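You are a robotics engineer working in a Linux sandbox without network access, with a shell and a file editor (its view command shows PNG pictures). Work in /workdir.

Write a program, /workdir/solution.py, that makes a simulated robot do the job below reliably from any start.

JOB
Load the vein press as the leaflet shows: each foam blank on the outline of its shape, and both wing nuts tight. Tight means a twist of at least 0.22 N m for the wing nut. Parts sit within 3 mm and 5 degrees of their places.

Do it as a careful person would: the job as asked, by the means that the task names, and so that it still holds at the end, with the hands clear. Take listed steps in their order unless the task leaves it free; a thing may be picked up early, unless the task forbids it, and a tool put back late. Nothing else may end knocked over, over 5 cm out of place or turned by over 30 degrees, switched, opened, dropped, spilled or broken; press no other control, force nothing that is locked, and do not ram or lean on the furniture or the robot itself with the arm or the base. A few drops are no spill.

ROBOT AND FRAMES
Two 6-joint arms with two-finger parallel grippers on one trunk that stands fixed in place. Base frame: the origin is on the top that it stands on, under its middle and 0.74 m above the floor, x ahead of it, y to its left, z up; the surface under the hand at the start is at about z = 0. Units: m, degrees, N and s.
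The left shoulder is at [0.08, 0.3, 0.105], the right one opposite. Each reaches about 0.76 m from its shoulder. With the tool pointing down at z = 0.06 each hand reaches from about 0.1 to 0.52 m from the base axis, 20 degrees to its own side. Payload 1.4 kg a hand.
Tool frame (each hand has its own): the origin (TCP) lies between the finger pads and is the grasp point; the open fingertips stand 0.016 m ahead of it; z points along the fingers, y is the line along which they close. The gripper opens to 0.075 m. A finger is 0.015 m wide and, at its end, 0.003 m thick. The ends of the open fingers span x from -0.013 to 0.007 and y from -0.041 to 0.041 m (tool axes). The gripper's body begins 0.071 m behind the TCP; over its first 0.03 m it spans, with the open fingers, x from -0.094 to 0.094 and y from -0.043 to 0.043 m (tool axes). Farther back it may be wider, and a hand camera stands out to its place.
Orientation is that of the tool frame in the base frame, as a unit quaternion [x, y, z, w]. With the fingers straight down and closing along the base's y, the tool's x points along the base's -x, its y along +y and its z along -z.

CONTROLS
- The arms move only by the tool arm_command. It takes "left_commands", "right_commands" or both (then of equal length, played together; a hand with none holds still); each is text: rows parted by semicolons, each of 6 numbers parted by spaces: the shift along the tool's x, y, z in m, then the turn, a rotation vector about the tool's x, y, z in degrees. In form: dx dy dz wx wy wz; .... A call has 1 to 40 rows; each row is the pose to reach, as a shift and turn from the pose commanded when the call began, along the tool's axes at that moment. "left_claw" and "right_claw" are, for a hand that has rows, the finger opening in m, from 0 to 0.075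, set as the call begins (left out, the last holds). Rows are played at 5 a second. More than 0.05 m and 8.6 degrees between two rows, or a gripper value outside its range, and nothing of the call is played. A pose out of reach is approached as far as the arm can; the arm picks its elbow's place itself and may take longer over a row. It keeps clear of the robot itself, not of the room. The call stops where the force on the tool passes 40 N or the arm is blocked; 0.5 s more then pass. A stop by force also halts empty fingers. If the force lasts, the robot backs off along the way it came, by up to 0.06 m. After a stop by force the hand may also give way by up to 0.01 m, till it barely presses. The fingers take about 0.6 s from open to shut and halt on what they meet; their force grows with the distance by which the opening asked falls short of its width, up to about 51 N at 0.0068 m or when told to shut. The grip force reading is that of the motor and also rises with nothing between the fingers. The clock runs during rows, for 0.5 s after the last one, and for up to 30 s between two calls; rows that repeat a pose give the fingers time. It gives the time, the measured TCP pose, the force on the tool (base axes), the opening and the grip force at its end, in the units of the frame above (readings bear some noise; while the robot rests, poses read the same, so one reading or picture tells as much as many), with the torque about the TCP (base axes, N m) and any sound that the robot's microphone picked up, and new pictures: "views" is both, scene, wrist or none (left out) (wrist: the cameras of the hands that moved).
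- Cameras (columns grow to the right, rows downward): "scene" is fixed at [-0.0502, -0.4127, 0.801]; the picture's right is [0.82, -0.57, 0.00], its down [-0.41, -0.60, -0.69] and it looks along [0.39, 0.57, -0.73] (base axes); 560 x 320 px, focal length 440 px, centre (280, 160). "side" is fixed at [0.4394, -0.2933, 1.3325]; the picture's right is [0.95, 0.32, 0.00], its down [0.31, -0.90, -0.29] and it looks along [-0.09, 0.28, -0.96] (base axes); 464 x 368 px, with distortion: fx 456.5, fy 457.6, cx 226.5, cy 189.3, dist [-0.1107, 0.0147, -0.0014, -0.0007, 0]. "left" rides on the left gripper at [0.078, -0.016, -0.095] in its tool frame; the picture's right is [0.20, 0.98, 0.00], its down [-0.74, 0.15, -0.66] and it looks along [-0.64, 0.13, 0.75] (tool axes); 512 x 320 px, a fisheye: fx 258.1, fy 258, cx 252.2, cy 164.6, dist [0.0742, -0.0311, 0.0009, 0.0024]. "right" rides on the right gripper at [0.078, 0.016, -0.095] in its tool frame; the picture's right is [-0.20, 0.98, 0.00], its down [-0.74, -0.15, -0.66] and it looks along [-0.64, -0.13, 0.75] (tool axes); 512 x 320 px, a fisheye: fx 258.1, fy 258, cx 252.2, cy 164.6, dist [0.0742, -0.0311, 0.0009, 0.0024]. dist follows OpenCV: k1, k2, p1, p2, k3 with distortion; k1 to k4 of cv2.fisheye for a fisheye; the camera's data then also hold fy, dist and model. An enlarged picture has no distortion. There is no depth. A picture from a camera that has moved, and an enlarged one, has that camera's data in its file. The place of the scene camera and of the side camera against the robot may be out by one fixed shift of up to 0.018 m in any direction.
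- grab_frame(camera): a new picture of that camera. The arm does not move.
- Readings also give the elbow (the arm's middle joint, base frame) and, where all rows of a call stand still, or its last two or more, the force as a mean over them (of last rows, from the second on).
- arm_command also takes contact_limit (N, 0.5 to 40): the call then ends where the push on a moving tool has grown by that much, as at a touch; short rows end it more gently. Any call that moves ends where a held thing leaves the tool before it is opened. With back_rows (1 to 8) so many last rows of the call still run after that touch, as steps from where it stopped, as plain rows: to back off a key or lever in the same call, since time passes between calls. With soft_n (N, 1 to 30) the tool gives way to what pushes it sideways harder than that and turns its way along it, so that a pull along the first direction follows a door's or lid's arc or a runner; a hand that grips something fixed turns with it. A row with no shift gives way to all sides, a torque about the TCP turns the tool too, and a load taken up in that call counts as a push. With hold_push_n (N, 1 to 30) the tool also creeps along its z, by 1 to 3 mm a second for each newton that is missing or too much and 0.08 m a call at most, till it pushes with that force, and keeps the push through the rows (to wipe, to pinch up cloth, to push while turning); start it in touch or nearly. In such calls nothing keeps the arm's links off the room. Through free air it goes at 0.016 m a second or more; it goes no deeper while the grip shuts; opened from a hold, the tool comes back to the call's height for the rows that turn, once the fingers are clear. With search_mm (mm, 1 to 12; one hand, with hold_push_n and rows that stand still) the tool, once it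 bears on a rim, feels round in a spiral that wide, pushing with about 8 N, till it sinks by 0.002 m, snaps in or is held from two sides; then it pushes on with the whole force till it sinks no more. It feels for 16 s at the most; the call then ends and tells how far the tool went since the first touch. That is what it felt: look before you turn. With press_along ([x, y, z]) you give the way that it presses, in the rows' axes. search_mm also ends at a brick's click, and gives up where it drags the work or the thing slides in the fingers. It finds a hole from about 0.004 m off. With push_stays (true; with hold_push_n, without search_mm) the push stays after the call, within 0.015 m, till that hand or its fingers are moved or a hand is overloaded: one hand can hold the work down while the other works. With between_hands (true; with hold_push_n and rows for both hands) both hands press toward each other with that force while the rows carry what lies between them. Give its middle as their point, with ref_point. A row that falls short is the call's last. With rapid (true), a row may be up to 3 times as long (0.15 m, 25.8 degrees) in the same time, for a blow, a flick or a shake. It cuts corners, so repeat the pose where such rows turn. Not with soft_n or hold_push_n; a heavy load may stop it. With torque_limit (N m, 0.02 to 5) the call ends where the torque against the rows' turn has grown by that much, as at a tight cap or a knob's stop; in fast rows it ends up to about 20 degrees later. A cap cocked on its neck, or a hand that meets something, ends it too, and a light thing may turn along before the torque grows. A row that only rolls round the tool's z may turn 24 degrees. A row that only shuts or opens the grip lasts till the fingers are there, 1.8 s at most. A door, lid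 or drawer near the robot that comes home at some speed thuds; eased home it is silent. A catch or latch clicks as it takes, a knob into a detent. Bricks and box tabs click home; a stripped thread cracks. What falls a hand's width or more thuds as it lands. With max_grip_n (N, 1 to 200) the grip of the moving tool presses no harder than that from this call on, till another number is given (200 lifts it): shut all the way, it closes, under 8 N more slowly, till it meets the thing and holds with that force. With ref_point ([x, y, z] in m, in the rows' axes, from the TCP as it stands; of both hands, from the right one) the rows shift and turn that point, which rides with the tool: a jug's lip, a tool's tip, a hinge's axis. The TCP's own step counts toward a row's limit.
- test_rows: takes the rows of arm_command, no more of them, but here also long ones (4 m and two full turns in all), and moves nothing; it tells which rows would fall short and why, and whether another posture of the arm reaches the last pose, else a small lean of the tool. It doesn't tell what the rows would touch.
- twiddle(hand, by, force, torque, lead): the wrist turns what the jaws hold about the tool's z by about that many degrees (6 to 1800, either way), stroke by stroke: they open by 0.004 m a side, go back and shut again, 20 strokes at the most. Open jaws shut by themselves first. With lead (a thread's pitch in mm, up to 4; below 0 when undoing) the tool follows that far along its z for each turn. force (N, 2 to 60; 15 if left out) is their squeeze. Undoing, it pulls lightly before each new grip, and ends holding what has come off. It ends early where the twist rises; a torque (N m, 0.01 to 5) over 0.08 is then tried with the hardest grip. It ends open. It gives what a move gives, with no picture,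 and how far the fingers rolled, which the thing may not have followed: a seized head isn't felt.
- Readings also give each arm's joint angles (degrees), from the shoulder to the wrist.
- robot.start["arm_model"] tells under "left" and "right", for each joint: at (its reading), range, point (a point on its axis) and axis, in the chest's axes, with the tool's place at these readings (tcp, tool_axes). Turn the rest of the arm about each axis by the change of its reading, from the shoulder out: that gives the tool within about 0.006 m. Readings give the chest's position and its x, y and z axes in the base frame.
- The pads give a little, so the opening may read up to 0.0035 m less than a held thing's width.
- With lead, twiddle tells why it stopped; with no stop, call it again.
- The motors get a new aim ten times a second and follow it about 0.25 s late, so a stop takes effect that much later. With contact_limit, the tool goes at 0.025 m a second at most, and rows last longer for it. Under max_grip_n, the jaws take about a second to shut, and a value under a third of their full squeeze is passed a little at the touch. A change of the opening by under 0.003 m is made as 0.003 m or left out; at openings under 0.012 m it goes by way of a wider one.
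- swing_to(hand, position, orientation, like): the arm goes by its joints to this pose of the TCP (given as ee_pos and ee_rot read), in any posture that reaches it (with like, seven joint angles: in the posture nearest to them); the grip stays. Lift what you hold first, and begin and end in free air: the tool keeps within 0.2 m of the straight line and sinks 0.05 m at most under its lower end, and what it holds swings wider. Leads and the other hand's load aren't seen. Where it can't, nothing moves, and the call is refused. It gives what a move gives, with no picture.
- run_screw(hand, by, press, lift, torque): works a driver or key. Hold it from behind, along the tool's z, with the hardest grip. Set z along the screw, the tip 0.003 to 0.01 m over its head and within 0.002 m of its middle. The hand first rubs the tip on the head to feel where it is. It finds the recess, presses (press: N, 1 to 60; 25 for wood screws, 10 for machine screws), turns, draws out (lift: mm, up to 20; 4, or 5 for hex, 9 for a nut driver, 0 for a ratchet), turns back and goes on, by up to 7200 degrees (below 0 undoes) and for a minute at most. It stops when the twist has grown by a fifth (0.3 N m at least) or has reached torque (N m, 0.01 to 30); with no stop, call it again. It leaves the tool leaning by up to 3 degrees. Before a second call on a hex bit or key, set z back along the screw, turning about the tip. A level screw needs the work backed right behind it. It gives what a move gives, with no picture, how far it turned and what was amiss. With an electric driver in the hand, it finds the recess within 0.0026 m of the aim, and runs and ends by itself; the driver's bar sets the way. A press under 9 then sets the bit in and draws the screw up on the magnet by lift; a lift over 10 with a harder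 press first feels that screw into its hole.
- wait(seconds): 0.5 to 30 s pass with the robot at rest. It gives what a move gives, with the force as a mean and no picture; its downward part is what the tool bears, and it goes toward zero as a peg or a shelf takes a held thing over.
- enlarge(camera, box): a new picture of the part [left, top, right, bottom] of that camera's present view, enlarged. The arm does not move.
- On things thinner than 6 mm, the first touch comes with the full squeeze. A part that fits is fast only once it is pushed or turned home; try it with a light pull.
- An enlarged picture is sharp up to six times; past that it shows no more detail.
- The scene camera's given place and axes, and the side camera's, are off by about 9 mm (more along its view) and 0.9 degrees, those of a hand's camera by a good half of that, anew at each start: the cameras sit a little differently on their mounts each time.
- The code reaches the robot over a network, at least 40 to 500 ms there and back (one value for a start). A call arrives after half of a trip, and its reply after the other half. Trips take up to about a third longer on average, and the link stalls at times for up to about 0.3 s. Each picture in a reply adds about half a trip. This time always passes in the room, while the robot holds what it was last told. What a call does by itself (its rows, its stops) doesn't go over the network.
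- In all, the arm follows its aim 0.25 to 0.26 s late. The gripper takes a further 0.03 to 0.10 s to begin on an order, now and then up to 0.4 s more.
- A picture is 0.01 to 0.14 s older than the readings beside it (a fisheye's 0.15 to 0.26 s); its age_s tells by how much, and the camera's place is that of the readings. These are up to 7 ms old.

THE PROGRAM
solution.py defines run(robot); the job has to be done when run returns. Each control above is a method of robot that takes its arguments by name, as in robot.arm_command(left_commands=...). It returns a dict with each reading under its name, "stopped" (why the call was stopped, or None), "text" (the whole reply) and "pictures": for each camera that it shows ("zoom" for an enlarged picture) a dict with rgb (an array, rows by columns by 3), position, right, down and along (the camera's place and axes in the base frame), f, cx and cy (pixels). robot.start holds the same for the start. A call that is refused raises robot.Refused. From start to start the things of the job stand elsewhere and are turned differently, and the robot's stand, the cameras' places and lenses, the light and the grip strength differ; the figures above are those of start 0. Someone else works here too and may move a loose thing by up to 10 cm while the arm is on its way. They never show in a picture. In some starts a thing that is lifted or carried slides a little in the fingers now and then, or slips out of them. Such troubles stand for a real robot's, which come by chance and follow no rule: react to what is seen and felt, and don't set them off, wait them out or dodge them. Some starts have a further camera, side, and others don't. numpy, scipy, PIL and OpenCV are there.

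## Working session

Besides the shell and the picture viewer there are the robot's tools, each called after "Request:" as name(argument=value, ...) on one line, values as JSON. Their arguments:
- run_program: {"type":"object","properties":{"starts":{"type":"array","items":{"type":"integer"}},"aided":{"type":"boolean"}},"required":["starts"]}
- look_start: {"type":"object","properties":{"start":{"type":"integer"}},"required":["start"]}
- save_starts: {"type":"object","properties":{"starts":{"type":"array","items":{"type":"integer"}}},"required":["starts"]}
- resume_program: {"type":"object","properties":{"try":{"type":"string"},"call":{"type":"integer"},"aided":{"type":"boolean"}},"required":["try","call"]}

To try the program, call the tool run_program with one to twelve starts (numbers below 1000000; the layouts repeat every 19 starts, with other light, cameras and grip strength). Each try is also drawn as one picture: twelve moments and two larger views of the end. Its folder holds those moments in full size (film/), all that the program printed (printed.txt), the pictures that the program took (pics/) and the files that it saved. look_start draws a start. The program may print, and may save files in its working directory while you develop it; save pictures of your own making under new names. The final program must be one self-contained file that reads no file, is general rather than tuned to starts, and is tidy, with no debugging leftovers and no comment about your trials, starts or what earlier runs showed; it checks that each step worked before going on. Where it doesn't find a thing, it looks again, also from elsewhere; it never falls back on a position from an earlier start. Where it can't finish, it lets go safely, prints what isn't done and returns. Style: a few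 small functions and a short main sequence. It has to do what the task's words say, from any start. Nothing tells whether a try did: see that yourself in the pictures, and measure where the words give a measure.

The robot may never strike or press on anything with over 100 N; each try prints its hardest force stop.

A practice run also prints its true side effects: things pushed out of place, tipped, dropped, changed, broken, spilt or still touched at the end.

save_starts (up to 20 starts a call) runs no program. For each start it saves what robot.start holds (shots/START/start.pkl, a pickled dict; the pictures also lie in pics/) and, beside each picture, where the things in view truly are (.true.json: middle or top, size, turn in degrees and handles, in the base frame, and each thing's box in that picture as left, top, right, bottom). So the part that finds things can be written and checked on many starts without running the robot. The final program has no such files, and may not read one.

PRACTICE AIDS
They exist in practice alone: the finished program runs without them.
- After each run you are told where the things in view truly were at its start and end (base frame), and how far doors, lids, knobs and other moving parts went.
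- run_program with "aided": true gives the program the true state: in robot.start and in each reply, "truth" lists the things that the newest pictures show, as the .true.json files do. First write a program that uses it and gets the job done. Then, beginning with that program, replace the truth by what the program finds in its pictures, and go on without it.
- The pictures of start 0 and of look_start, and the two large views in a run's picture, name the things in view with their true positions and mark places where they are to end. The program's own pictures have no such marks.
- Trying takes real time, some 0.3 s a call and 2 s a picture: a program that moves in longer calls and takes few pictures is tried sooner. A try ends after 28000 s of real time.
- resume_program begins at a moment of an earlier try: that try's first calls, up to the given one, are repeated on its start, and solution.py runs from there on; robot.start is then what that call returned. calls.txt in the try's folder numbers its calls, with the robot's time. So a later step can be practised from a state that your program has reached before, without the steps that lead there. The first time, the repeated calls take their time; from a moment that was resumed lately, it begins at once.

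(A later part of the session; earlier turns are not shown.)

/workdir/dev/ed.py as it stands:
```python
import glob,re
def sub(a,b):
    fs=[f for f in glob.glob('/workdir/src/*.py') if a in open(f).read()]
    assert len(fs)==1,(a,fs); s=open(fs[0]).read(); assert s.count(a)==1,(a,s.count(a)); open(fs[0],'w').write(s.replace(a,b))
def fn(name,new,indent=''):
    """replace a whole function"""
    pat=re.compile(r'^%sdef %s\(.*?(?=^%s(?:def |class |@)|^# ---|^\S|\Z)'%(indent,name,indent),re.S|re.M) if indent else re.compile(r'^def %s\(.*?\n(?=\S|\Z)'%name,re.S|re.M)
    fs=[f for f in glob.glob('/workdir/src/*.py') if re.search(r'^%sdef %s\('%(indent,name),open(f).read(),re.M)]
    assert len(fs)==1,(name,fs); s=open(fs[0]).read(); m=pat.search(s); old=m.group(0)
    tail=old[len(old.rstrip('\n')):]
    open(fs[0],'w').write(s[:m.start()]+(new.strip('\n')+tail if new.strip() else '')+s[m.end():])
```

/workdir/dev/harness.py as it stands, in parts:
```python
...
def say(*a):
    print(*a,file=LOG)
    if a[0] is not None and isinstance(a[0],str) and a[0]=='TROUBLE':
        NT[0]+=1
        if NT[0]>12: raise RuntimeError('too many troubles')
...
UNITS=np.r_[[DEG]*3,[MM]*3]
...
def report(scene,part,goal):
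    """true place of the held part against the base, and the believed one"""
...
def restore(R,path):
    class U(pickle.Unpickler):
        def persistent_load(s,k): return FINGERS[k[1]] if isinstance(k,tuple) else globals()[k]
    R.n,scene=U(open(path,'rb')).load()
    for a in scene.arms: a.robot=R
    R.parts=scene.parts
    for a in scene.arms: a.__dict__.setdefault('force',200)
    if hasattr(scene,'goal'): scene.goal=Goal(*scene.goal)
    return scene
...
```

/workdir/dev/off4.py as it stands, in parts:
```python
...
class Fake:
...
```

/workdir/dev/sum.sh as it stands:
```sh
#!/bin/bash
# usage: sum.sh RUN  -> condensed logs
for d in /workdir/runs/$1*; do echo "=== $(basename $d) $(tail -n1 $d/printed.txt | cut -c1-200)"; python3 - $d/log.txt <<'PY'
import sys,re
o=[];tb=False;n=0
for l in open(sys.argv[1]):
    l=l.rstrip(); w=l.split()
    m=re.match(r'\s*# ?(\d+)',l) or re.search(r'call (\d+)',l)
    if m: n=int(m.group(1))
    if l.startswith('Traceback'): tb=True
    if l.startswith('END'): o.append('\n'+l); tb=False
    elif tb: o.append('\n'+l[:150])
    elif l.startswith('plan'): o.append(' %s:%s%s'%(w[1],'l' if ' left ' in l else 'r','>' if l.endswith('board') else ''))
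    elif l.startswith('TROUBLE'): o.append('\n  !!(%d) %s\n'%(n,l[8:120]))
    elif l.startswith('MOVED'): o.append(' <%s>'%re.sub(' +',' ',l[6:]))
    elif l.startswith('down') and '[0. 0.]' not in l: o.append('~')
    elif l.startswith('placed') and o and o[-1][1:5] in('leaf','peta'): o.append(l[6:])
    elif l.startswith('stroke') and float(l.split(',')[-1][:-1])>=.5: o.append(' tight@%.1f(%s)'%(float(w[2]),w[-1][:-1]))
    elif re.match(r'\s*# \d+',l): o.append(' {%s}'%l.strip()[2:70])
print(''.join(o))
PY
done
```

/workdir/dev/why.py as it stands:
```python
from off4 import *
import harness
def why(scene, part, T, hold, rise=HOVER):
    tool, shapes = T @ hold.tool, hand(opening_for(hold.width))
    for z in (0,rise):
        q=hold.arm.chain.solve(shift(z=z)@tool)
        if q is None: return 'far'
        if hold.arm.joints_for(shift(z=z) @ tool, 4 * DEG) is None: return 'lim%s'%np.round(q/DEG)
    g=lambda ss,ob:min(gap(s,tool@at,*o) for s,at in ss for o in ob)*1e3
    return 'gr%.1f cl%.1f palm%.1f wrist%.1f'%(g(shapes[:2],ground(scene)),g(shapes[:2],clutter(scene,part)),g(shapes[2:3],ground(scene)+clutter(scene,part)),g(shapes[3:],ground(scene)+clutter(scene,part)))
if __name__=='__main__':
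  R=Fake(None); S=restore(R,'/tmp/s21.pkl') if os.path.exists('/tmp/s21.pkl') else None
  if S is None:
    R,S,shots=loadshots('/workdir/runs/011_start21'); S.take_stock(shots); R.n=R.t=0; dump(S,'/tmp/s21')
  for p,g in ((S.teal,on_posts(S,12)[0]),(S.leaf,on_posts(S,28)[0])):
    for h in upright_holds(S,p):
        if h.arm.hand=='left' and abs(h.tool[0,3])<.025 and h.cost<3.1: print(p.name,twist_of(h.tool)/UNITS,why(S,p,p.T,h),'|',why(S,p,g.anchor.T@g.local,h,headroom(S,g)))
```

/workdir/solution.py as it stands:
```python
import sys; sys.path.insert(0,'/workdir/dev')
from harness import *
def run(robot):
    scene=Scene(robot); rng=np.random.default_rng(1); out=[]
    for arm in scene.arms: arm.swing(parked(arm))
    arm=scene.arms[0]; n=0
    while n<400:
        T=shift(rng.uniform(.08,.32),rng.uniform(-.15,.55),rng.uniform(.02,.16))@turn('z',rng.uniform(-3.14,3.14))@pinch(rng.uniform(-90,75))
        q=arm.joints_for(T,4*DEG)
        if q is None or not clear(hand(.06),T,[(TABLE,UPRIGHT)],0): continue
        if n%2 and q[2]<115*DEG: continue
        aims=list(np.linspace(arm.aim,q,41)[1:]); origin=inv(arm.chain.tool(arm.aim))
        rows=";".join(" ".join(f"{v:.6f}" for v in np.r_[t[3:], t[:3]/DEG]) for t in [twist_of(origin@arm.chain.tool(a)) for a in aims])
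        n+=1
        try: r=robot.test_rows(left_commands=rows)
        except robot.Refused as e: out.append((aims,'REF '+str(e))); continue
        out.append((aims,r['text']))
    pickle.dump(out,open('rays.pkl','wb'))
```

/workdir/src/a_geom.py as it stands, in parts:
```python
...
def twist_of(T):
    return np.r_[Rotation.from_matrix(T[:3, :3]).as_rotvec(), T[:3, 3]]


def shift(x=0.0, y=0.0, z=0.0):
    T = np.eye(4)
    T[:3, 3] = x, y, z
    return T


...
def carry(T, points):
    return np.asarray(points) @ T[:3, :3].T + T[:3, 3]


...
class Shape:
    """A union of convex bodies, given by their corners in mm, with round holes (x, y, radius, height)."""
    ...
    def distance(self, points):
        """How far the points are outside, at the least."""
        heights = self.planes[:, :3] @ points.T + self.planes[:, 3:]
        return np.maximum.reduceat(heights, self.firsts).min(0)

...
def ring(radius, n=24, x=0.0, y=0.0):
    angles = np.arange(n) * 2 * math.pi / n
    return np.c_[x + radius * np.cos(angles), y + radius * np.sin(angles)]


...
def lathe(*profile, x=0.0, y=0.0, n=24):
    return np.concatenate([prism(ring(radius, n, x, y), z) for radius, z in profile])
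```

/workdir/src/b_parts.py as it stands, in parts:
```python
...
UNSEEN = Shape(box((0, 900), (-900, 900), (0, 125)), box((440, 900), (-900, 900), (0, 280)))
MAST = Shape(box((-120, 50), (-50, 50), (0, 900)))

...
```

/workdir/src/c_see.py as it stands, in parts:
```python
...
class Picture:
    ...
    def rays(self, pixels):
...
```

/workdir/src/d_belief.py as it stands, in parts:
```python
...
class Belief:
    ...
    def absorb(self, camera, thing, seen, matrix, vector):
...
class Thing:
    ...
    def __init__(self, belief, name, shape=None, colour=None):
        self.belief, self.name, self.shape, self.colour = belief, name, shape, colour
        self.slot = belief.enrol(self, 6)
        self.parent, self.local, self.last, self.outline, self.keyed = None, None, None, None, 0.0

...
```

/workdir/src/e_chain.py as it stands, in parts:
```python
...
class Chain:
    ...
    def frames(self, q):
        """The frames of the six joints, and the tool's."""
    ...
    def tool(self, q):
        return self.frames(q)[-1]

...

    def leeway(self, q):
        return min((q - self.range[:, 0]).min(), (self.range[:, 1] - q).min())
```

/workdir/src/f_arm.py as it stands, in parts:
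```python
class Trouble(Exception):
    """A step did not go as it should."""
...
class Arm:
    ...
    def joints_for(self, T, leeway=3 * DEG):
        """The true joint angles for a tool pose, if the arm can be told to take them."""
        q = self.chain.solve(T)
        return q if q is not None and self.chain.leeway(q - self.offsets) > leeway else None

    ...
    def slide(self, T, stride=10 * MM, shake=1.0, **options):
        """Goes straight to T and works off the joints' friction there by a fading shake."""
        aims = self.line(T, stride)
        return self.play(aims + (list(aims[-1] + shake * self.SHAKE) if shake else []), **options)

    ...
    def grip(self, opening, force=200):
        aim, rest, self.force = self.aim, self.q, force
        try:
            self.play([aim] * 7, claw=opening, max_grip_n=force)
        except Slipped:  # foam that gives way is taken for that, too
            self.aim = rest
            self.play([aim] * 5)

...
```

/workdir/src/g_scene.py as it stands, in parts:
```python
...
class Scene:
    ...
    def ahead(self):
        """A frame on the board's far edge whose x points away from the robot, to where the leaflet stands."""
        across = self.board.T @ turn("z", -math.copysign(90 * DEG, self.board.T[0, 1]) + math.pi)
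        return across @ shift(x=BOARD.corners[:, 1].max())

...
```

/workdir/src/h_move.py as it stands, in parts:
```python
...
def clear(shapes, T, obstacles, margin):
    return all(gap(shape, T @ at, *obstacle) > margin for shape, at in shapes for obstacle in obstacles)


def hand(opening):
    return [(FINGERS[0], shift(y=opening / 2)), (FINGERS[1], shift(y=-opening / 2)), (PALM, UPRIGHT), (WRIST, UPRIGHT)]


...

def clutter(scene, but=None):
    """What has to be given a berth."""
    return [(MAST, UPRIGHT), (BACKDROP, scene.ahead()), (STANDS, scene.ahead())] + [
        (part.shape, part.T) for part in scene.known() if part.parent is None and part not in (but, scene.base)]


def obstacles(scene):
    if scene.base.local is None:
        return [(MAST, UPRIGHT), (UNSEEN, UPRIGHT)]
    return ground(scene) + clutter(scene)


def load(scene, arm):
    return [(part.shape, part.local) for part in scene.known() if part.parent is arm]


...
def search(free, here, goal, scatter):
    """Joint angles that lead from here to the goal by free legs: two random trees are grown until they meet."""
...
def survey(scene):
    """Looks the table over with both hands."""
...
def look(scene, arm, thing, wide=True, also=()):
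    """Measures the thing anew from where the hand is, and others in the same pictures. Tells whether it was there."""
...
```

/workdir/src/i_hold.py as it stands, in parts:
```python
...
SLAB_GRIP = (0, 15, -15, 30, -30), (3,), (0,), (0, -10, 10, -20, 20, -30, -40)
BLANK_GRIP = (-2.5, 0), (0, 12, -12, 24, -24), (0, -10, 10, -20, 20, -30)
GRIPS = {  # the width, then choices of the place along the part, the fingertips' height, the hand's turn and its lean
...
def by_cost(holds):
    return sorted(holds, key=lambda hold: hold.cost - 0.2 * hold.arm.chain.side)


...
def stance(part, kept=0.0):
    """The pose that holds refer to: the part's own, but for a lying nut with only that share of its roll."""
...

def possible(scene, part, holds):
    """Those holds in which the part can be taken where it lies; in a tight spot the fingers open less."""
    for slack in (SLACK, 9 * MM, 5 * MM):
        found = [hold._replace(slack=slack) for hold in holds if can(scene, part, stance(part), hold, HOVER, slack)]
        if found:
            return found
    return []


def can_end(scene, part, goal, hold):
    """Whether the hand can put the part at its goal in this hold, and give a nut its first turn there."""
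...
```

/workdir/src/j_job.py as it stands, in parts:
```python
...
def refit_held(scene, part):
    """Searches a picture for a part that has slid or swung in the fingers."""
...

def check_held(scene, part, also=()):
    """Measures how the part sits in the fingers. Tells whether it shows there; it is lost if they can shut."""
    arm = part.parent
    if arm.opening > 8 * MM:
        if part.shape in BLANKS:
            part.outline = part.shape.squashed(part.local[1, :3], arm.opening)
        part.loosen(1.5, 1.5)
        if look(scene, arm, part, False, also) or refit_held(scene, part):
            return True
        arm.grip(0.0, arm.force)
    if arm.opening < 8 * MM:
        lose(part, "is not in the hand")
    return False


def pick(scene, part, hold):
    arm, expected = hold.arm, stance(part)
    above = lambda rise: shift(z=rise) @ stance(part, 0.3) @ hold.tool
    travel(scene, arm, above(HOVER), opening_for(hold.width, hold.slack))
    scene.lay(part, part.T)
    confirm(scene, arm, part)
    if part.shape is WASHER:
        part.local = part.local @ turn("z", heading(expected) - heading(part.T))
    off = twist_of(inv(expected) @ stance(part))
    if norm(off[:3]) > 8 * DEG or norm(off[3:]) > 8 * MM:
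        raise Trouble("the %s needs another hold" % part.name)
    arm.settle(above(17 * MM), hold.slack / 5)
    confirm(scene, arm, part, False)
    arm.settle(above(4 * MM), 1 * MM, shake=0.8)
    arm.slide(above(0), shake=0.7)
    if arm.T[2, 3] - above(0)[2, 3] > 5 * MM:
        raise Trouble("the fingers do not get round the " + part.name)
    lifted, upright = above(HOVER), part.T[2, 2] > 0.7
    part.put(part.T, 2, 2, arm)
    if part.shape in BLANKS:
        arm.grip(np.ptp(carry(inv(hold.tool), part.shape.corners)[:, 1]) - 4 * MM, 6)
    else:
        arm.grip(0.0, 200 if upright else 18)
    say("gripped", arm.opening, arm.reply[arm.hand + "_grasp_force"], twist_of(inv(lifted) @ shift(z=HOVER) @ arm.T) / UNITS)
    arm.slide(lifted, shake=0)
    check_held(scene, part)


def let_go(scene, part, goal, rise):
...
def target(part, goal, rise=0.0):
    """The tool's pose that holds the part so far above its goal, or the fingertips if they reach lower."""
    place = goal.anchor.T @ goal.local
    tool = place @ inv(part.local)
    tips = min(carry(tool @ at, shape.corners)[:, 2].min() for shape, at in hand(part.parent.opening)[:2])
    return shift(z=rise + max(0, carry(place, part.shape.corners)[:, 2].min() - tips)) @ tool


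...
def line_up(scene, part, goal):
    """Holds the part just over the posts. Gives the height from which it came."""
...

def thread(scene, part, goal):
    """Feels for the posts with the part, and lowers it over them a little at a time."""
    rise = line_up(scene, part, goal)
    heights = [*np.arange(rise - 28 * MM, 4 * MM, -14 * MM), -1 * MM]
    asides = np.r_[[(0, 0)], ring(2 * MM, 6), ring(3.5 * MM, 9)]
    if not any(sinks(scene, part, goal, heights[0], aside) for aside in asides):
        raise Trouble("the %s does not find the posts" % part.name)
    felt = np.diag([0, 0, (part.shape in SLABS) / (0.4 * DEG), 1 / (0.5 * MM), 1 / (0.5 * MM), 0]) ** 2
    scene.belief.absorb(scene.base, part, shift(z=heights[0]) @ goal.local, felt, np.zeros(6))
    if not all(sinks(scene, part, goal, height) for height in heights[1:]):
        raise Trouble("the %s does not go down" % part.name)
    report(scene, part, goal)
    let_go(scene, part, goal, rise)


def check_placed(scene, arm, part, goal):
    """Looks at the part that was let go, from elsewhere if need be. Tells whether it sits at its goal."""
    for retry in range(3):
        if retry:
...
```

View /workdir/runs/038_start23/film.png

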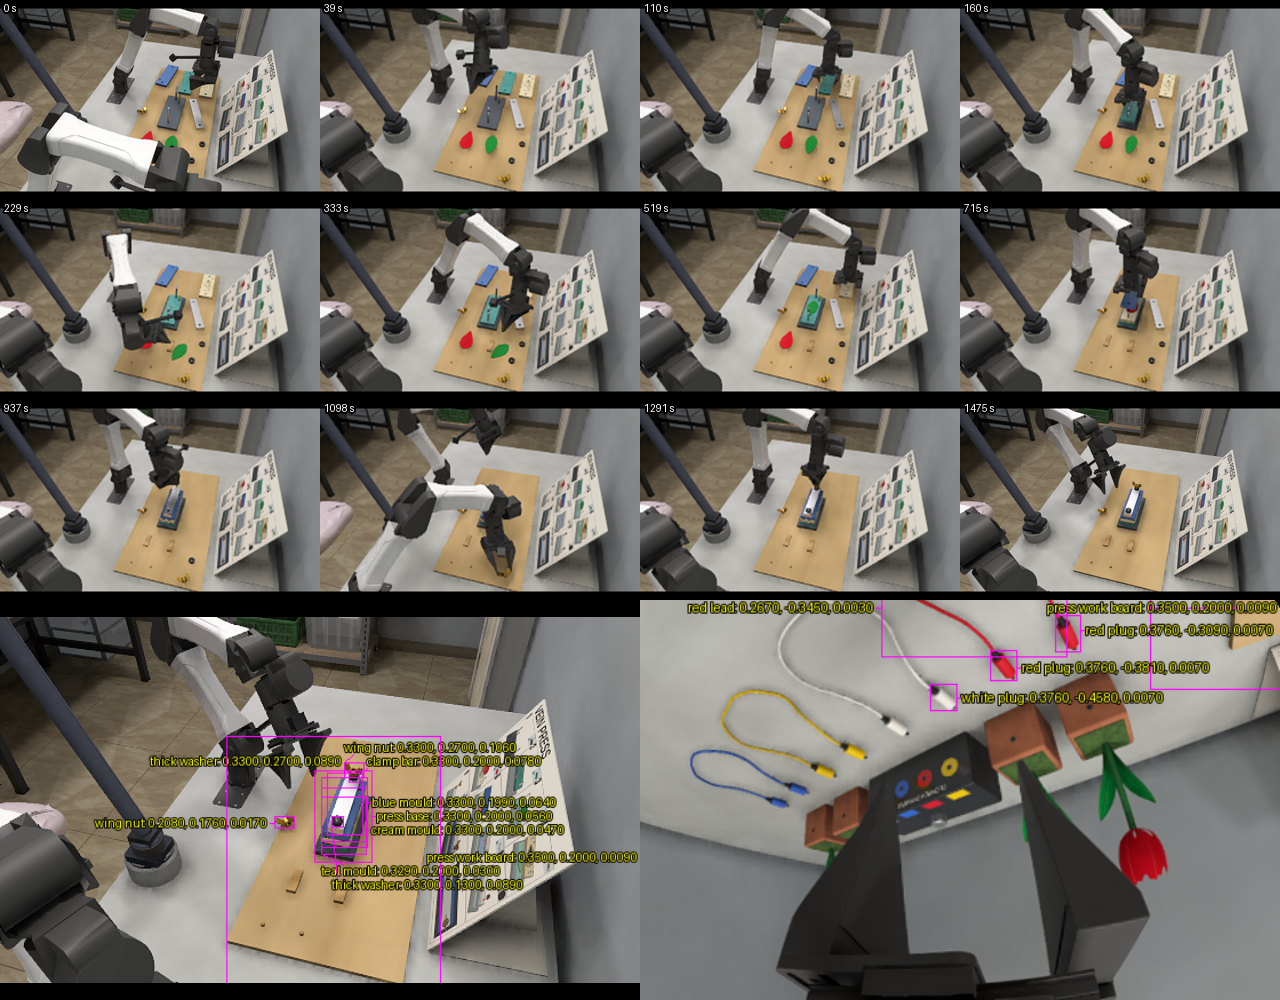

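```bash
cd /workdir/dev; cat > t2.py <<'E'
from why import *
import re
out=pickle.load(open('../runs/039_start23/rays.pkl','rb'))
S=restore(Fake(None),'/workdir/runs/037_start23/survey.pkl'); C=S.arms[0].chain
print(C.foot,C.links,C.hand[:3,3])
ok=[];bad=[]
for a,t in out:
    m=re.search(r'\(row (\d+): (.*?);',t)
    if not m: ok+=a[20::4]+[a[-1]]; continue
    k=int(m.group(1))-1; ok+=a[max(0,k-6):k]
    if 'body' in m.group(2): bad.append(a[k])
print(len(ok),len(bad))
def feats(q):
    F=C.frames(q); T=F[-1]
    f=[]
    for shape,at in hand(.075):
        P=carry(T@at,shape.cloud)-C.foot
        d=np.hypot(np.hypot(P[:,0],P[:,1]),np.maximum(P[:,2]-0.0,0)); f.append(d.min())
    f.append(min(gap(s,T@at,MAST,UPRIGHT) for s,at in hand(.075)))
    f.append(norm(F[4][:3,3]-C.foot))
    return np.array(f)*1e3
B=np.array([feats(q) for q in bad]); O=np.array([feats(q) for q in ok])
for q,b in sorted(zip(map(tuple,bad),map(tuple,B)),key=lambda x:min(x[1][:4]))[::2]: print(np.array(q)/DEG,np.array(b),C.tool(np.array(q))[:3,3]*1e3)
print(np.percentile(O[:,:4].min(1),[0,1,2,5,10,20,50]))
E
python3 t2.py | cut -c1-170
```

```text
Traceback (most recent call last):
  File "/workdir/dev/t2.py", line 3, in <module>
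    out=pickle.load(open('../runs/039_start23/rays.pkl','rb'))
                    ~~~~^^^^^^^^^^^^^^^^^^^^^^^^^^^^^^^^^^^^^
FileNotFoundError: [Errno 2] No such file or directory: '../runs/039_start23/rays.pkl'
```

```bash
cd /workdir/dev; sed -i "s#'../runs/039#'/workdir/runs/039#" t2.py; python3 t2.py | cut -c1-170
```

```text
[0.1 0.3 0.1] [0.  0.3 0.3 0.1] [0.  0.  0.2]
2400 71
[ 89.1 -57.3 144.7  50.9 111.3  22.2] [124.7 151.1 111.5  21.1  16.5 181.8] [107.6 135.2 116.3]
[ 16.7 -52.9 142.9  53.5 105.2  16.4] [126.  144.9 115.4  26.8  90.  187.8] [224.1 283.5 108.3]
[ 13.9 -50.7 140.1  46.6  75.7  -7.4] [169.2 162.4 147.4  51.7  93.2 208.7] [238.6 219.2 134.2]
[-47.  -46.  138.3  70.   71.2 -41.3] [135.4  84.5  81.2  52.6 189.6 191.3] [160.4 369.5  99.2]
[-68.4 -40.1 139.8  57.   57.  -39.4] [169.2 122.1 116.2  53.4 230.9 200.2] [181.7 424.5 101.1]
[ 48.7  16.5 143.9  72.6 128.5 -19.7] [159.   54.5  70.5  95.9  62.6 174.8] [181.8 335.9  63.3]
[ -8.1 -47.3 134.1  76.9  59.5 -46. ] [129.   97.6  94.4  55.6  95.3 201.6] [170.2 257.8 125. ]
[-87.1 -21.  138.6  79.4  62.7  30.8] [ 56.8 155.6  74.7 109.6 235.6 188.4] [159.9 367.6 100.1]
[ 79.1 -35.1 139.7  77.  105.   95.9] [ 57.9 155.3  76.2 108.   41.4 182.3] [ 83.3 184.   71.5]
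[  5.1 -29.9 141.1  68.5  89.7 -47.6] [146.8  58.2  67.9  89.8 132.1 184.9] [172.3 321.8  60.6]
[ 11.2 -39.9 145.5  37.3  71.5 -19.6] [190.4 161.  143.4  58.5  96.  200. ] [260.5 220.7  85.8]
[ 11.6 -42.7 134.9  77.9  85.  -45.4] [130.4  59.   71.1  93.5 120.8 199.1] [160.7 296.5 105.5]
[-73.  -31.8 143.   75.4  53.1  76.2] [ 59.3 164.3  75.8  92.3 217.3 170.3] [217.3 356.1 117.9]
[ 59.9 -32.8 134.4  78.6  98.5 -37.3] [139.2  60.1  75.8 108.9  41.  203.3] [150.7 244.9 101.8]
[ 78.4 -34.6 139.6  70.6  85.6 -44.9] [140.7  61.2  67.5  80.3   9.6 188.2] [ 99.9 196.   72.9]
[-24.1 -67.1 151.   30.4  79.7  -2.3] [174.2 169.9 144.6  62.6 151.3 177.8] [265.6 361.2 155.5]
[-27.3 -44.2 145.3  67.1  74.8  87.6] [ 63.4 168.4  80.   84.9 132.9 164.7] [216.2 283.9  87.3]
[ 19.5 -32.2 142.9  69.3 113.6  88.6] [ 63.9 167.1  80.4  98.   54.4 176. ] [190.  282.   54.1]
[ 29.1 -29.6 147.9  64.7  62.6  83.6] [ 64.6 169.6  81.1  77.4  47.8 159.3] [107.3 141.8  70.4]
[ 19.3 -30.7 134.4  60.6  86.8 -13.4] [160.  138.9 132.9  65.9  80.9 221.6] [212.5 247.5  89. ]
[ 72.7 -33.3 139.3  68.5  85.4 -47.6] [152.3  67.4  75.   86.1  22.4 192.1] [114.2 190.1  72. ]
[-26.7 -23.2 134.3  69.5  94.3 -16.5] [140.2 103.1 102.5  69.2 187.9 214.4] [157.1 376.8  77.1]
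[ 50.9  -5.4 131.7  78.1 100.1  -7.2] [112.8  69.9  99.2  92.1  59.4 220.7] [143.7 251.8  73.7]
[ 25.3   5.9 134.5  73.2  89.1   1.4] [ 72.2  78.1 102.   80.8  44.6 214.5] [130.5 262.6  41.2]
[ 43.1  -6.6 134.1  75.1 109.2  -7.6] [135.1  75.5  91.   81.9  77.2 213. ] [168.3 281.3  71.1]
[ 50.3 -15.6 135.1  75.5 113.3 -11.5] [145.   78.8  84.3  85.2  56.7 207. ] [175.8 276.3  86.5]
[-75.7 -16.4 138.3  66.5  79.8  30.5] [ 81.8 154.   86.6  81.6 252.7 201.9] [138.  397.4  54.4]
[ 42.  -16.6 140.3  63.4  79.   57. ] [ 82.8 183.1  98.5 115.4  53.9 196.2] [110.6 163.   46.7]
[-75.7  -4.2 129.4  72.3  83.2   6.6] [105.6 132.7 124.5  90.6 287.6 235.8] [113.9 412.3  61.8]
[ 87.8   0.4 132.7  68.7 106.7 -21.7] [161.9  96.2 108.7  95.2 -34.3 226. ] [128.  183.5  48.5]
[ 96.3  15.  122.9  81.7 120.1 -24.2] [199.5 121.6 136.4 160.8 -49.9 256.2] [143.8 156.9  83.2]
[ 98.3  12.7 122.7  67.9 121.8 -39.2] [248.7 154.2 168.2 179.7 -49.8 269.5] [143.9 104.   59.5]
[ 85.4   1.8 126.1  54.6 140.9  91.8] [192.9 296.4 205.9 184.1 -41.2 269.6] [180.9  58.5  52.8]
[ 78.4  -1.2 123.6  50.7 119.1  75.2] [201.  302.4 212.8 201.1 -36.1 284.5] [157.4  43.1  49.1]
[ 79.8   0.9 119.1  48.2 121.   67.5] [226.1 322.8 234.5 222.4 -42.3 306.2] [163.   15.9  62.3]
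[ 86.    6.8 129.7 -12.8 108.2  11.4] [365.1 394.5 340.6 250.9 -49.5 336. ] [ 134.1 -130.9   65.2]
[ 24.   52.3  59.2  66.6  76.   92.9 144.9]
```

```bash
cd /workdir/dev; cat > t3.py <<'E'
from ed import *
sub('''MAST = Shape(box((-120, 50), (-50, 50), (0, 900)))''','''BODY = Shape(box((-120, 50), (-50, 50), (0, 900)))
SHOULDER = Shape(lathe((85, 0), (64, 60), (62, 130), n=12))''')
sub('''    return [(MAST, UPRIGHT), (BACKDROP, scene.ahead()), (STANDS, scene.ahead())] + [
''','''    return trunk(scene) + [(BACKDROP, scene.ahead()), (STANDS, scene.ahead())] + [
''')
sub('''        return [(MAST, UPRIGHT), (UNSEEN, UPRIGHT)]''','''        return trunk(scene) + [(UNSEEN, UPRIGHT)]''')
sub('''def clutter(scene, but=None):''','''def trunk(scene):
    return [(BODY, UPRIGHT)] + [(SHOULDER, shift(*arm.chain.foot[:2])) for arm in scene.arms]


def clutter(scene, but=None):''')
sub('''        arm.grip(np.ptp(carry(inv(hold.tool), part.shape.corners)[:, 1]) - 4 * MM, 6)''','''        arm.grip(hold.width - 4 * MM, 6)''')
sub('''(0, 12, -12, 24, -24), (0, -10''','''(0, 10, -10, 20, -20), (0, -10''')
sub('''        if look(scene, arm, part, False, also) or refit_held(scene, part):
            return True
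''','''        if (look(scene, arm, part, False, also) or refit_held(scene, part)) and pinched(part):
            return True
''')
sub('''def check_held(scene''','''def pinched(part):
    """Whether the part, as it was measured, touches both fingers."""
    return all(gap(part.shape, part.T, pad.shape, pad.T) < 4 * MM for pad in part.parent.fingers)


def check_held(scene''')
sub('''        self.parent, self.local, self.last, self.outline, self.keyed = None, None, None, None, 0.0''',
'''        self.parent, self.local, self.last, self.outline, self.keyed, self.tried = None, None, None, None, 0.0, []''')
fn('possible','''
def possible(scene, part, holds):
    """Those holds in which the part can be taken where it lies; in a tight spot the fingers open less."""
    tries = lambda hold: sum(old.arm is hold.arm and np.allclose(old.tool, hold.tool) for old in part.tried)
    for slack in (SLACK, 9 * MM, 5 * MM):
        found = [hold for hold in holds if can(scene, part, stance(part), hold, HOVER, slack)]
        if found:
            return by_cost(hold._replace(cost=hold.cost + 0.8 * tries(hold), slack=slack) for hold in found)
    return []
''')
sub('''    arm, expected = hold.arm, stance(part)
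''','''    arm, expected = hold.arm, stance(part)
    part.tried.append(hold)
''')
sub('''    arm.slide(lifted, shake=0)
    check_held(scene, part)
''','''    arm.slide(lifted, shake=0)
    check_held(scene, part)
    part.tried.clear()
''')
fn('sinks','''
def sinks(scene, part, goal, height, push):
    """Lowers the part to that height over its goal, aiming off by the push, and tells whether it got there."""
    arm = part.parent
    arm.slide(shift(*push) @ target(part, goal, height), shake=0.7)
    say("down", round(height * 1e3), np.array(push) / MM, twist_of(inv(target(part, goal, height)) @ arm.T) / UNITS, arm.reply[arm.hand + "_ft_force"])
    return arm.T[2, 3] - target(part, goal, max(height, 0))[2, 3] < 4 * MM
''')
fn('thread','''
def thread(scene, part, goal):
    """Feels for the posts with the part, and lowers it over them a little at a time."""
    rise = line_up(scene, part, goal)
    heights = [*np.arange(rise - 28 * MM, 4 * MM, -14 * MM), -1 * MM]
    if not any(sinks(scene, part, goal, heights[0], aside) for aside in np.r_[[(0, 0)], ring(2 * MM, 6), ring(3.5 * MM, 9)]):
        raise Trouble("the %s does not find the posts" % part.name)
    felt = np.diag([0, 0, (part.shape in SLABS) / (0.4 * DEG), 1 / (0.5 * MM), 1 / (0.5 * MM), 0]) ** 2
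    for height, push in zip(heights[1:], -np.diff(heights)):
        for extra in (0, 4 * MM, 8 * MM):
            scene.belief.absorb(scene.base, part, shift(z=part.T[2, 3] - (scene.base.T @ goal.local)[2, 3]) @ goal.local, felt, np.zeros(6))
            if sinks(scene, part, goal, height, (0, 0, -extra)):
                break
        else:
            raise Trouble("the %s does not go down" % part.name)
    report(scene, part, goal)
    let_go(scene, part, goal, rise)
''')
sub("    for height, push in zip(heights[1:], -np.diff(heights)):","    for height in heights[1:]:")
E
python3 t3.py; sed -i 's/\[0. 0.\]\x27 not in l/[0. 0.\x27 not in l.replace(\x27-0.\x27,\x270.\x27).replace(\x27[ \x27,\x27[\x27).replace(\x27  \x27,\x27 \x27)/' sum.sh; grep -n "down" sum.sh
cat > t2.py <<'E'
from why import *
import re
out=pickle.load(open('/workdir/runs/039_start23/rays.pkl','rb'))
S=restore(Fake(None),'/workdir/runs/037_start23/survey.pkl'); C=S.arms[0].chain
ok=[];bad=[]
for a,t in out:
    m=re.search(r'\(row (\d+): (.*?);',t)
    if not m: ok+=[a[-1]]; continue
    k=int(m.group(1))-1
    if 'body' in m.group(2): bad.append(a[k])
def fine(q):
    T=C.tool(q); h=hand(.06)
    return clear(h[:2],T,trunk(S),2.5*MM) and clear(h[2:],T,trunk(S),14*MM)
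print('bad passed',[np.round(q/DEG) for q in bad if fine(q)],len(bad)); print('ok refused',sum(not fine(q) for q in ok),len(ok))
print(fine(np.radians([22.7, -42.5, 137.6, 48.7, 79.9, -7.3])))
E
python3 t2.py; cat plans.py
```

```text
16:    elif l.startswith('down') and '[0. 0.' not in l.replace('-0.','0.').replace('[ ','[').replace('  ',' '): o.append('~')
bad passed [array([ 21., -28., 131.,  82.,  90.,   2.]), array([ 42., -17., 140.,  63.,  79.,  57.]), array([-90.,  -6., 129.,  72.,  85.,  18.]), array([ 50., -16., 135.,  76., 113., -11.]), array([ 46.,  -3., 132.,  73.,  97.,  -4.]), array([-27., -23., 134.,  70.,  94., -16.]), array([-24., -26., 135.,  72.,  90.,   4.]), array([-24., -53., 134.,  69.,  83.,  -9.]), array([ -8., -54., 136.,  56.,  74., -13.]), array([ 19., -31., 134.,  61.,  87., -13.]), array([ -8., -47., 134.,  77.,  59., -46.]), array([  0., -50., 134.,  63.,  84.,  -7.]), array([-27., -44., 145.,  67.,  75.,  88.]), array([-76.,  -4., 129.,  72.,  83.,   7.]), array([-45., -27., 134.,  65.,  90.,   0.]), array([-76., -16., 138.,  67.,  80.,  31.]), array([-13., -23., 133.,  71.,  94.,  -9.]), array([-19., -25., 134.,  63.,  90.,  -8.]), array([ 38., -30., 134.,  68.,  90.,  -4.]), array([ 43.,  -7., 134.,  75., 109.,  -8.])] 71
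ok refused 58 311
False
from why import *
def world(s):
    R=Fake(pickle.load(open(f'/workdir/shots/{s}/start.pkl','rb'))); S=Scene(R); th=layout(s)
    ext=json.load(open('/workdir/dev/extra.json')).get(str(s),[]) if os.path.exists('/workdir/dev/extra.json') else []
    for p in [S.board]+S.parts:
        key=p.name.split()[-1 if p.name in('press base','board') else 0]
        t=[t for t in th if key in t['name'] and 'leaflet' not in t['name'] and 'yaw' in t and (key not in('blue',) or 'mould' in t['name'])][0]; th.remove(t)
        T=Ttruth(t,p)
        if p is S.board: T[2,3]=0
        if p.shape is NUT and t['tilt']>45:
            T=shift(*t['centre'])@turn('z',t['yaw']*DEG)@turn('x',90*DEG)@shift(z=-12*MM)
            if t['centre'][2]<.012:
                c=[T@turn('z',a*DEG) for a in (17,-17)]; T=shift(z=.0005)@max(c,key=lambda T:gap(NUT,T,BOARD,S.board.T))
        elif p is not S.board and p.shape not in BLANKS: T[2,3]=.009*(t['centre'][2]>p.shape.middle[2]+.004)
        elif p.shape in BLANKS: T[2,3]=.017
        p.put(T,0,0)
    return S
def jobs(S):
    yield S.teal,on_posts(S,14)
    yield S.leaf,[Goal(S.teal,shift(z=14*MM))]
    yield S.cream,on_posts(S,31)
    yield S.petal,[Goal(S.cream,shift(z=14*MM))]
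    yield S.blue,on_posts(S,48)
    yield S.bar,on_posts(S,62,(0,),(0,180))
    for w in S.washers: yield w,on_posts(S,76,free_posts(S,S.washers),range(0,360,20))
    for w in S.nuts: yield w,on_posts(S,92.3,free_posts(S,S.nuts),range(0,360,10))
if __name__=='__main__':
  for s in map(int,sys.argv[1:]):
    S=world(s); o=[]; t0=time.time()
    for p,gs in jobs(S):
        w=p.name[:4]+':'
        for k in range(5):
            try: h,g=plan(S,p,gs)
            except Trouble: w+='FAIL'; p.put(gs[0].anchor.T@gs[0].local,0,0,S.base); break
            w+='%s%.0f%s'%(h.arm.hand[0],h.cost,'' if h.slack==SLACK else 's%d'%(h.slack*1e3)); T=g.anchor.T@g.local
            if g.anchor is S.board: p.put(settled(T),0,0); w+='>'
            else: p.put(T,0,0,S.base); break
        o.append(w)
    print(s,' '.join(o),'%.0fs'%(time.time()-t0),flush=True)
```

```bash
cd /workdir/dev; cat > t2.py <<'E'
from why import *
import re
out=pickle.load(open('/workdir/runs/039_start23/rays.pkl','rb'))
S=restore(Fake(None),'/workdir/runs/037_start23/survey.pkl'); C=S.arms[0].chain
print(C.foot*1e3,C.links*1e3,C.hand[:3,3]*1e3)
ok=[];bad=[];pre=[]
for a,t in out:
    m=re.search(r'\(row (\d+): (.*?);',t)
    if not m: ok+=[a[-1]]; continue
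    k=int(m.group(1))-1
    if 'body' in m.group(2): bad.append(a[k]); pre.append(a[k-1])
def seg(P,a,b):
    t=np.clip((P-a)@(b-a)/((b-a)@(b-a)),0,1); return norm(P-a-t[:,None]*(b-a),axis=1).min()
def feats(q):
    F=C.frames(q); T=F[-1]
    P=[carry(T@at,s.cloud) for s,at in hand(.075)]
    P=[np.r_[P[0],P[1]],P[2],carry(T,box((-96,-12),(-32,32),(-95,-135))*MM),carry(T,lathe((40,-135),(40,-205),x=-44,n=8)*MM),carry(T,box((66,107),(-32,32),(-88,-132))*MM)]
    return np.array([[seg(p,F[1][:3,3],F[2][:3,3]) for p in P],[seg(p,C.foot*[1,1,0],C.foot) for p in P]]).ravel()*1e3
for q in sorted(bad,key=lambda q:q[2]+q[3])[::2]:
    if min(gap(s,C.tool(q)@at,BODY,UPRIGHT) for s,at in hand(.075))>0.01: print(np.round(q/DEG),np.round(feats(q)))
O=np.array([feats(q) for q in ok+pre]); print(np.round(np.percentile(O,[0,2,5,10],axis=0)))
E
python3 t2.py | cut -c1-150
```

```text
[ 60. 300. 105.] [ 20.  264.1 252.2  73.9] [ 44.    0.1 166.3]
[-61. -41. 143.  42.  68. -22.] [139. 124. 147. 148.  36. 155. 140. 162. 164.  51.]
[ 25. -48. 140.  49.  64. -19.] [139. 129. 153. 152.  37. 155. 142. 168. 165.  52.]
[ 15. -42. 137.  55.  82. -12.] [129. 122. 148. 151.  30. 146. 139. 164. 166.  45.]
[ 19. -31. 134.  61.  87. -13.] [120. 114. 145. 152.  28. 139. 133. 162. 173.  49.]
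[-68. -40. 140.  57.  57. -39.] [109. 102. 130. 139.  31. 122. 116. 145. 155.  49.]
[-19. -25. 134.  63.  90.  -8.] [116. 110. 143. 149.  28. 135. 129. 161. 172.  54.]
[-45. -27. 134.  65.  90.   0.] [116. 105. 142. 144.  40. 135. 124. 160. 167.  62.]
[-97. -19. 150.  50.  46.  82.] [ 93.  95. 112. 103. 156. 100. 113. 130. 122. 183.]
[ 38. -30. 134.  68.  90.  -4.] [105.  99. 137. 143.  30. 123. 117. 154. 167.  62.]
[-13. -23. 133.  71.  94.  -9.] [ 92.  93. 130. 143.  18. 111. 112. 149. 169.  66.]
[-27. -23. 134.  70.  94. -16.] [ 84.  84. 123. 141.  24. 103. 102. 141. 166.  65.]
[-76. -16. 138.  67.  80.  31.] [ 62.  67. 107. 128.  62.  82.  87. 126. 151.  83.]
[ 73. -33. 139.  68.  85. -48.] [ 49.  56.  98. 121.  70.  67.  75. 115. 141.  83.]
[-47. -46. 138.  70.  71. -41.] [ 71.  68. 105. 125.  44.  84.  81. 118. 143.  54.]
[  5. -30. 141.  69.  90. -48.] [ 39.  49.  89. 114.  72.  58.  68. 107. 134.  84.]
[ 51.  -5. 132.  78. 100.  -7.] [ 65.  79. 118. 137.  13.  70.  99. 142. 173.  94.]
[ 50. -16. 135.  76. 113. -11.] [ 59.  65. 107. 130.  31.  79.  84. 128. 157.  86.]
[ 31. -39. 137.  75.  77. -62.] [ 44.  55.  97. 122.  81.  60.  71. 113. 144.  93.]
[ 19. -32. 143.  69. 114.  89.] [ 44.  60.  87. 108. 102.  64.  80. 105. 128. 117.]
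[ 29. -30. 148.  65.  63.  84.] [ 47.  63.  81.  92. 158.  65.  81. 101. 110. 172.]
[ 60. -33. 134.  79.  98. -37.] [ 42.  58. 100. 126.  71.  60.  76. 120. 154. 103.]
[ 21. -28. 131.  82.  90.   2.] [ 64.  77. 120. 133.  31.  80.  97. 142. 167. 102.]
[ 21.  -7. 136.  78. 103. -24.] [ 41.  54.  98. 124.  48.  52.  76. 121. 156.  96.]
[ 10. -45. 149.  65.  62.  73.] [ 47.  62.  87.  86. 136.  65.  79. 102. 100. 149.]
[-27. -42. 136.  79.  94. -64.] [ 45.  63.  96. 122. 111.  59.  77. 113. 145. 127.]
[ 79. -35. 140.  77. 105.  96.] [ 40.  58.  92. 110. 121.  58.  76. 108. 133. 134.]
[-73. -32. 143.  75.  53.  76.] [ 40.  56.  79. 100. 160.  59.  76.  98. 123. 187.]
[[ 41.  52.  82.  72.   4.  55.  70.  94.  88.  18.]
 [ 45.  58.  90.  96.  20.  62.  75. 106. 114.  49.]
 [ 49.  63.  96. 110.  31.  66.  81. 114. 129.  56.]
 [ 67.  76. 107. 119.  41.  83.  96. 124. 141.  74.]]
```

```bash
cd /workdir/dev; cat > t3.py <<'E'
from ed import *
sub('''SHOULDER = Shape(lathe((85, 0), (64, 60), (62, 130), n=12))''','''SHOULDER = Shape(lathe((75, 0), (52, 40), (52, 110), n=12))
UPPER_ARM = Shape(lathe((54, -40), (54, 200), n=12))
HAND_ENDS = np.r_[FINGERS[0].cloud + [0, 0.0375, 0], FINGERS[1].cloud - [0, 0.0375, 0],
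                  Shape(box((66, 107), (-32, 32), (-88, -132))).cloud]''')
sub('''    def leeway(self, q):''','''    def cramped(self, q):
        """Whether the fingers or the camera come too near the upper arm."""
        if q[2] < 115 * DEG:
            return False
        frames = self.frames(q)
        return UPPER_ARM.distance(carry(inv(frames[1]) @ frames[-1], HAND_ENDS)).min() < 0

    def leeway(self, q):''')
sub('''        return q if q is not None and self.chain.leeway(q - self.offsets) > leeway else None''',
'''        if q is None or self.chain.leeway(q - self.offsets) < leeway or self.chain.cramped(q - self.offsets):
            return None
        return q''')
E
python3 t3.py
cat > t2.py <<'E'
from why import *
import re
out=pickle.load(open('/workdir/runs/039_start23/rays.pkl','rb'))
S=restore(Fake(None),'/workdir/runs/037_start23/survey.pkl'); C=S.arms[0].chain
ok=[];bad=[]
for a,t in out:
    m=re.search(r'\(row (\d+): (.*?);',t)
    if not m: ok+=[a[-1]]; continue
    k=int(m.group(1))-1
    if 'body' in m.group(2): bad.append(a[k])
def fine(q):
    T=C.tool(q); h=hand(.06)
    return clear(h[:2],T,trunk(S),2.5*MM) and clear(h[2:],T,trunk(S),14*MM) and not C.cramped(q)
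print('bad passed',[np.round(q/DEG) for q in bad if fine(q)],len(bad)); print('ok refused',sum(not fine(q) for q in ok),sum(C.cramped(q) for q in ok),len(ok))
print(fine(np.radians([22.7, -42.5, 137.6, 48.7, 79.9, -7.3])),len(HAND_ENDS))
E
python3 t2.py; nproc; for g in "0 1 2 3 4" "5 6 7 8 9" "10 11 12 13 14" "15 16 17 18"; do python3 plans.py $g > /tmp/pl_${g%% *}.txt & done; wait; cat /tmp/pl_*.txt | sort -n
```

```text
bad passed [array([-97., -19., 150.,  50.,  46.,  82.]), array([ 42., -17., 140.,  63.,  79.,  57.]), array([-76., -16., 138.,  67.,  80.,  31.])] 71
ok refused 59 21 311
False 1114
2
0 teal:l1 leaf:l2 crea:l0 peta:l1 blue:l0 clam:l0 wash:l2 wash:l0 wing:r0>r4>l0 wing:r1>l3>l0 19s
1 teal:l1 leaf:l2 crea:l0 peta:l1 blue:l2 clam:l0 wash:r2 wash:l0 wing:r4>l0 wing:r4>l0 17s
2 teal:l1 leaf:l0 crea:l0 peta:l0 blue:l0 clam:l0 wash:l0 wash:l2 wing:r2>l0 wing:r0>r2>l0 17s
3 teal:l1 leaf:l1 crea:l0 peta:l1 blue:l0 clam:l0 wash:l0 wash:l0 wing:l2s9>l4>l1 wing:r4>l0 17s
4 teal:l1 leaf:l0 crea:l0 peta:l0 blue:l0 clam:l0 wash:l2 wash:l2 wing:r2>l0 wing:l1>r2>l0 11s
5 teal:l1 leaf:l2 crea:l0 peta:l1 blue:l0 clam:l0 wash:l0 wash:r2 wing:r1s5>r4>l0 wing:r0>r4>l0 19s
6 teal:l1 leaf:l0 crea:l0 peta:l0 blue:l0 clam:l0 wash:l0 wash:l0 wing:l2>l0 wing:r1>r2>l0 17s
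7 teal:l1 leaf:l0 crea:l0 peta:l0 blue:l1 clam:l0 wash:l0 wash:l0 wing:r1s9>l1 wing:l4>l1 18s
8 teal:l1 leaf:l0 crea:l0 peta:l0 blue:l2 clam:l0 wash:l0 wash:l0 wing:r0>r2>l0 wing:r0>r2>l0 17s
9 teal:l1 leaf:l2 crea:l0 peta:l1 blue:l3 clam:l0 wash:l0 wash:r2 wing:r1>l3>l0 wing:r0>l3>l0 14s
10 teal:l1 leaf:l2 crea:l0 peta:l1 blue:l2 clam:l0 wash:l2 wash:r2 wing:r2>l0 wing:l3>l0 17s
11 teal:l1 leaf:l2 crea:l0 peta:l1 blue:l2 clam:l0 wash:l0 wash:l0 wing:r0>l4>l0 wing:l3>l0 19s
12 teal:l1 leaf:l0 crea:l0 peta:l0 blue:l0 clam:l0 wash:l0 wash:l0 wing:r1>l2>l0 wing:l2>l0 17s
13 teal:l1 leaf:r2 crea:l1 peta:r1 blue:l1 clam:l2 wash:r0 wash:l0 wing:r2>r0 wing:l0>r4>l0 18s
14 teal:l1 leaf:l2 crea:l0 peta:l1 blue:l0 clam:l0 wash:l0 wash:l2 wing:r0>r4>l0 wing:r0>r4>l0 12s
15 teal:l1 leaf:l0 crea:l0 peta:l0 blue:l0 clam:l0 wash:l0 wash:l2 wing:l0>r2>l0 wing:r4>l0 16s
16 teal:l1 leaf:l0 crea:l0 peta:l0 blue:l0 clam:l0 wash:l0 wash:l2 wing:l4>l0 wing:r2>l0 15s
17 teal:l1 leaf:l2 crea:l0 peta:l1 blue:l0 clam:l0 wash:r2 wash:l0 wing:r2>l0 wing:r1>l3>l0 19s
18 teal:l1 leaf:l1>l4 crea:l0 peta:l1>l4 blue:l0 clam:l0 wash:l0 wash:l3 wing:r2>l0 wing:l0>r2>l0 17s
```

```bash
cd /workdir; sed -i "s/    for a in scene.arms: a.__dict__.setdefault('force',200)/    for p in scene.parts: p.__dict__.setdefault('tried',[])/" dev/harness.py; printf "import sys; sys.path.insert(0,'/workdir/dev')\nfrom harness import full as run\n" > solution.py
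```

```text
(no output)
```

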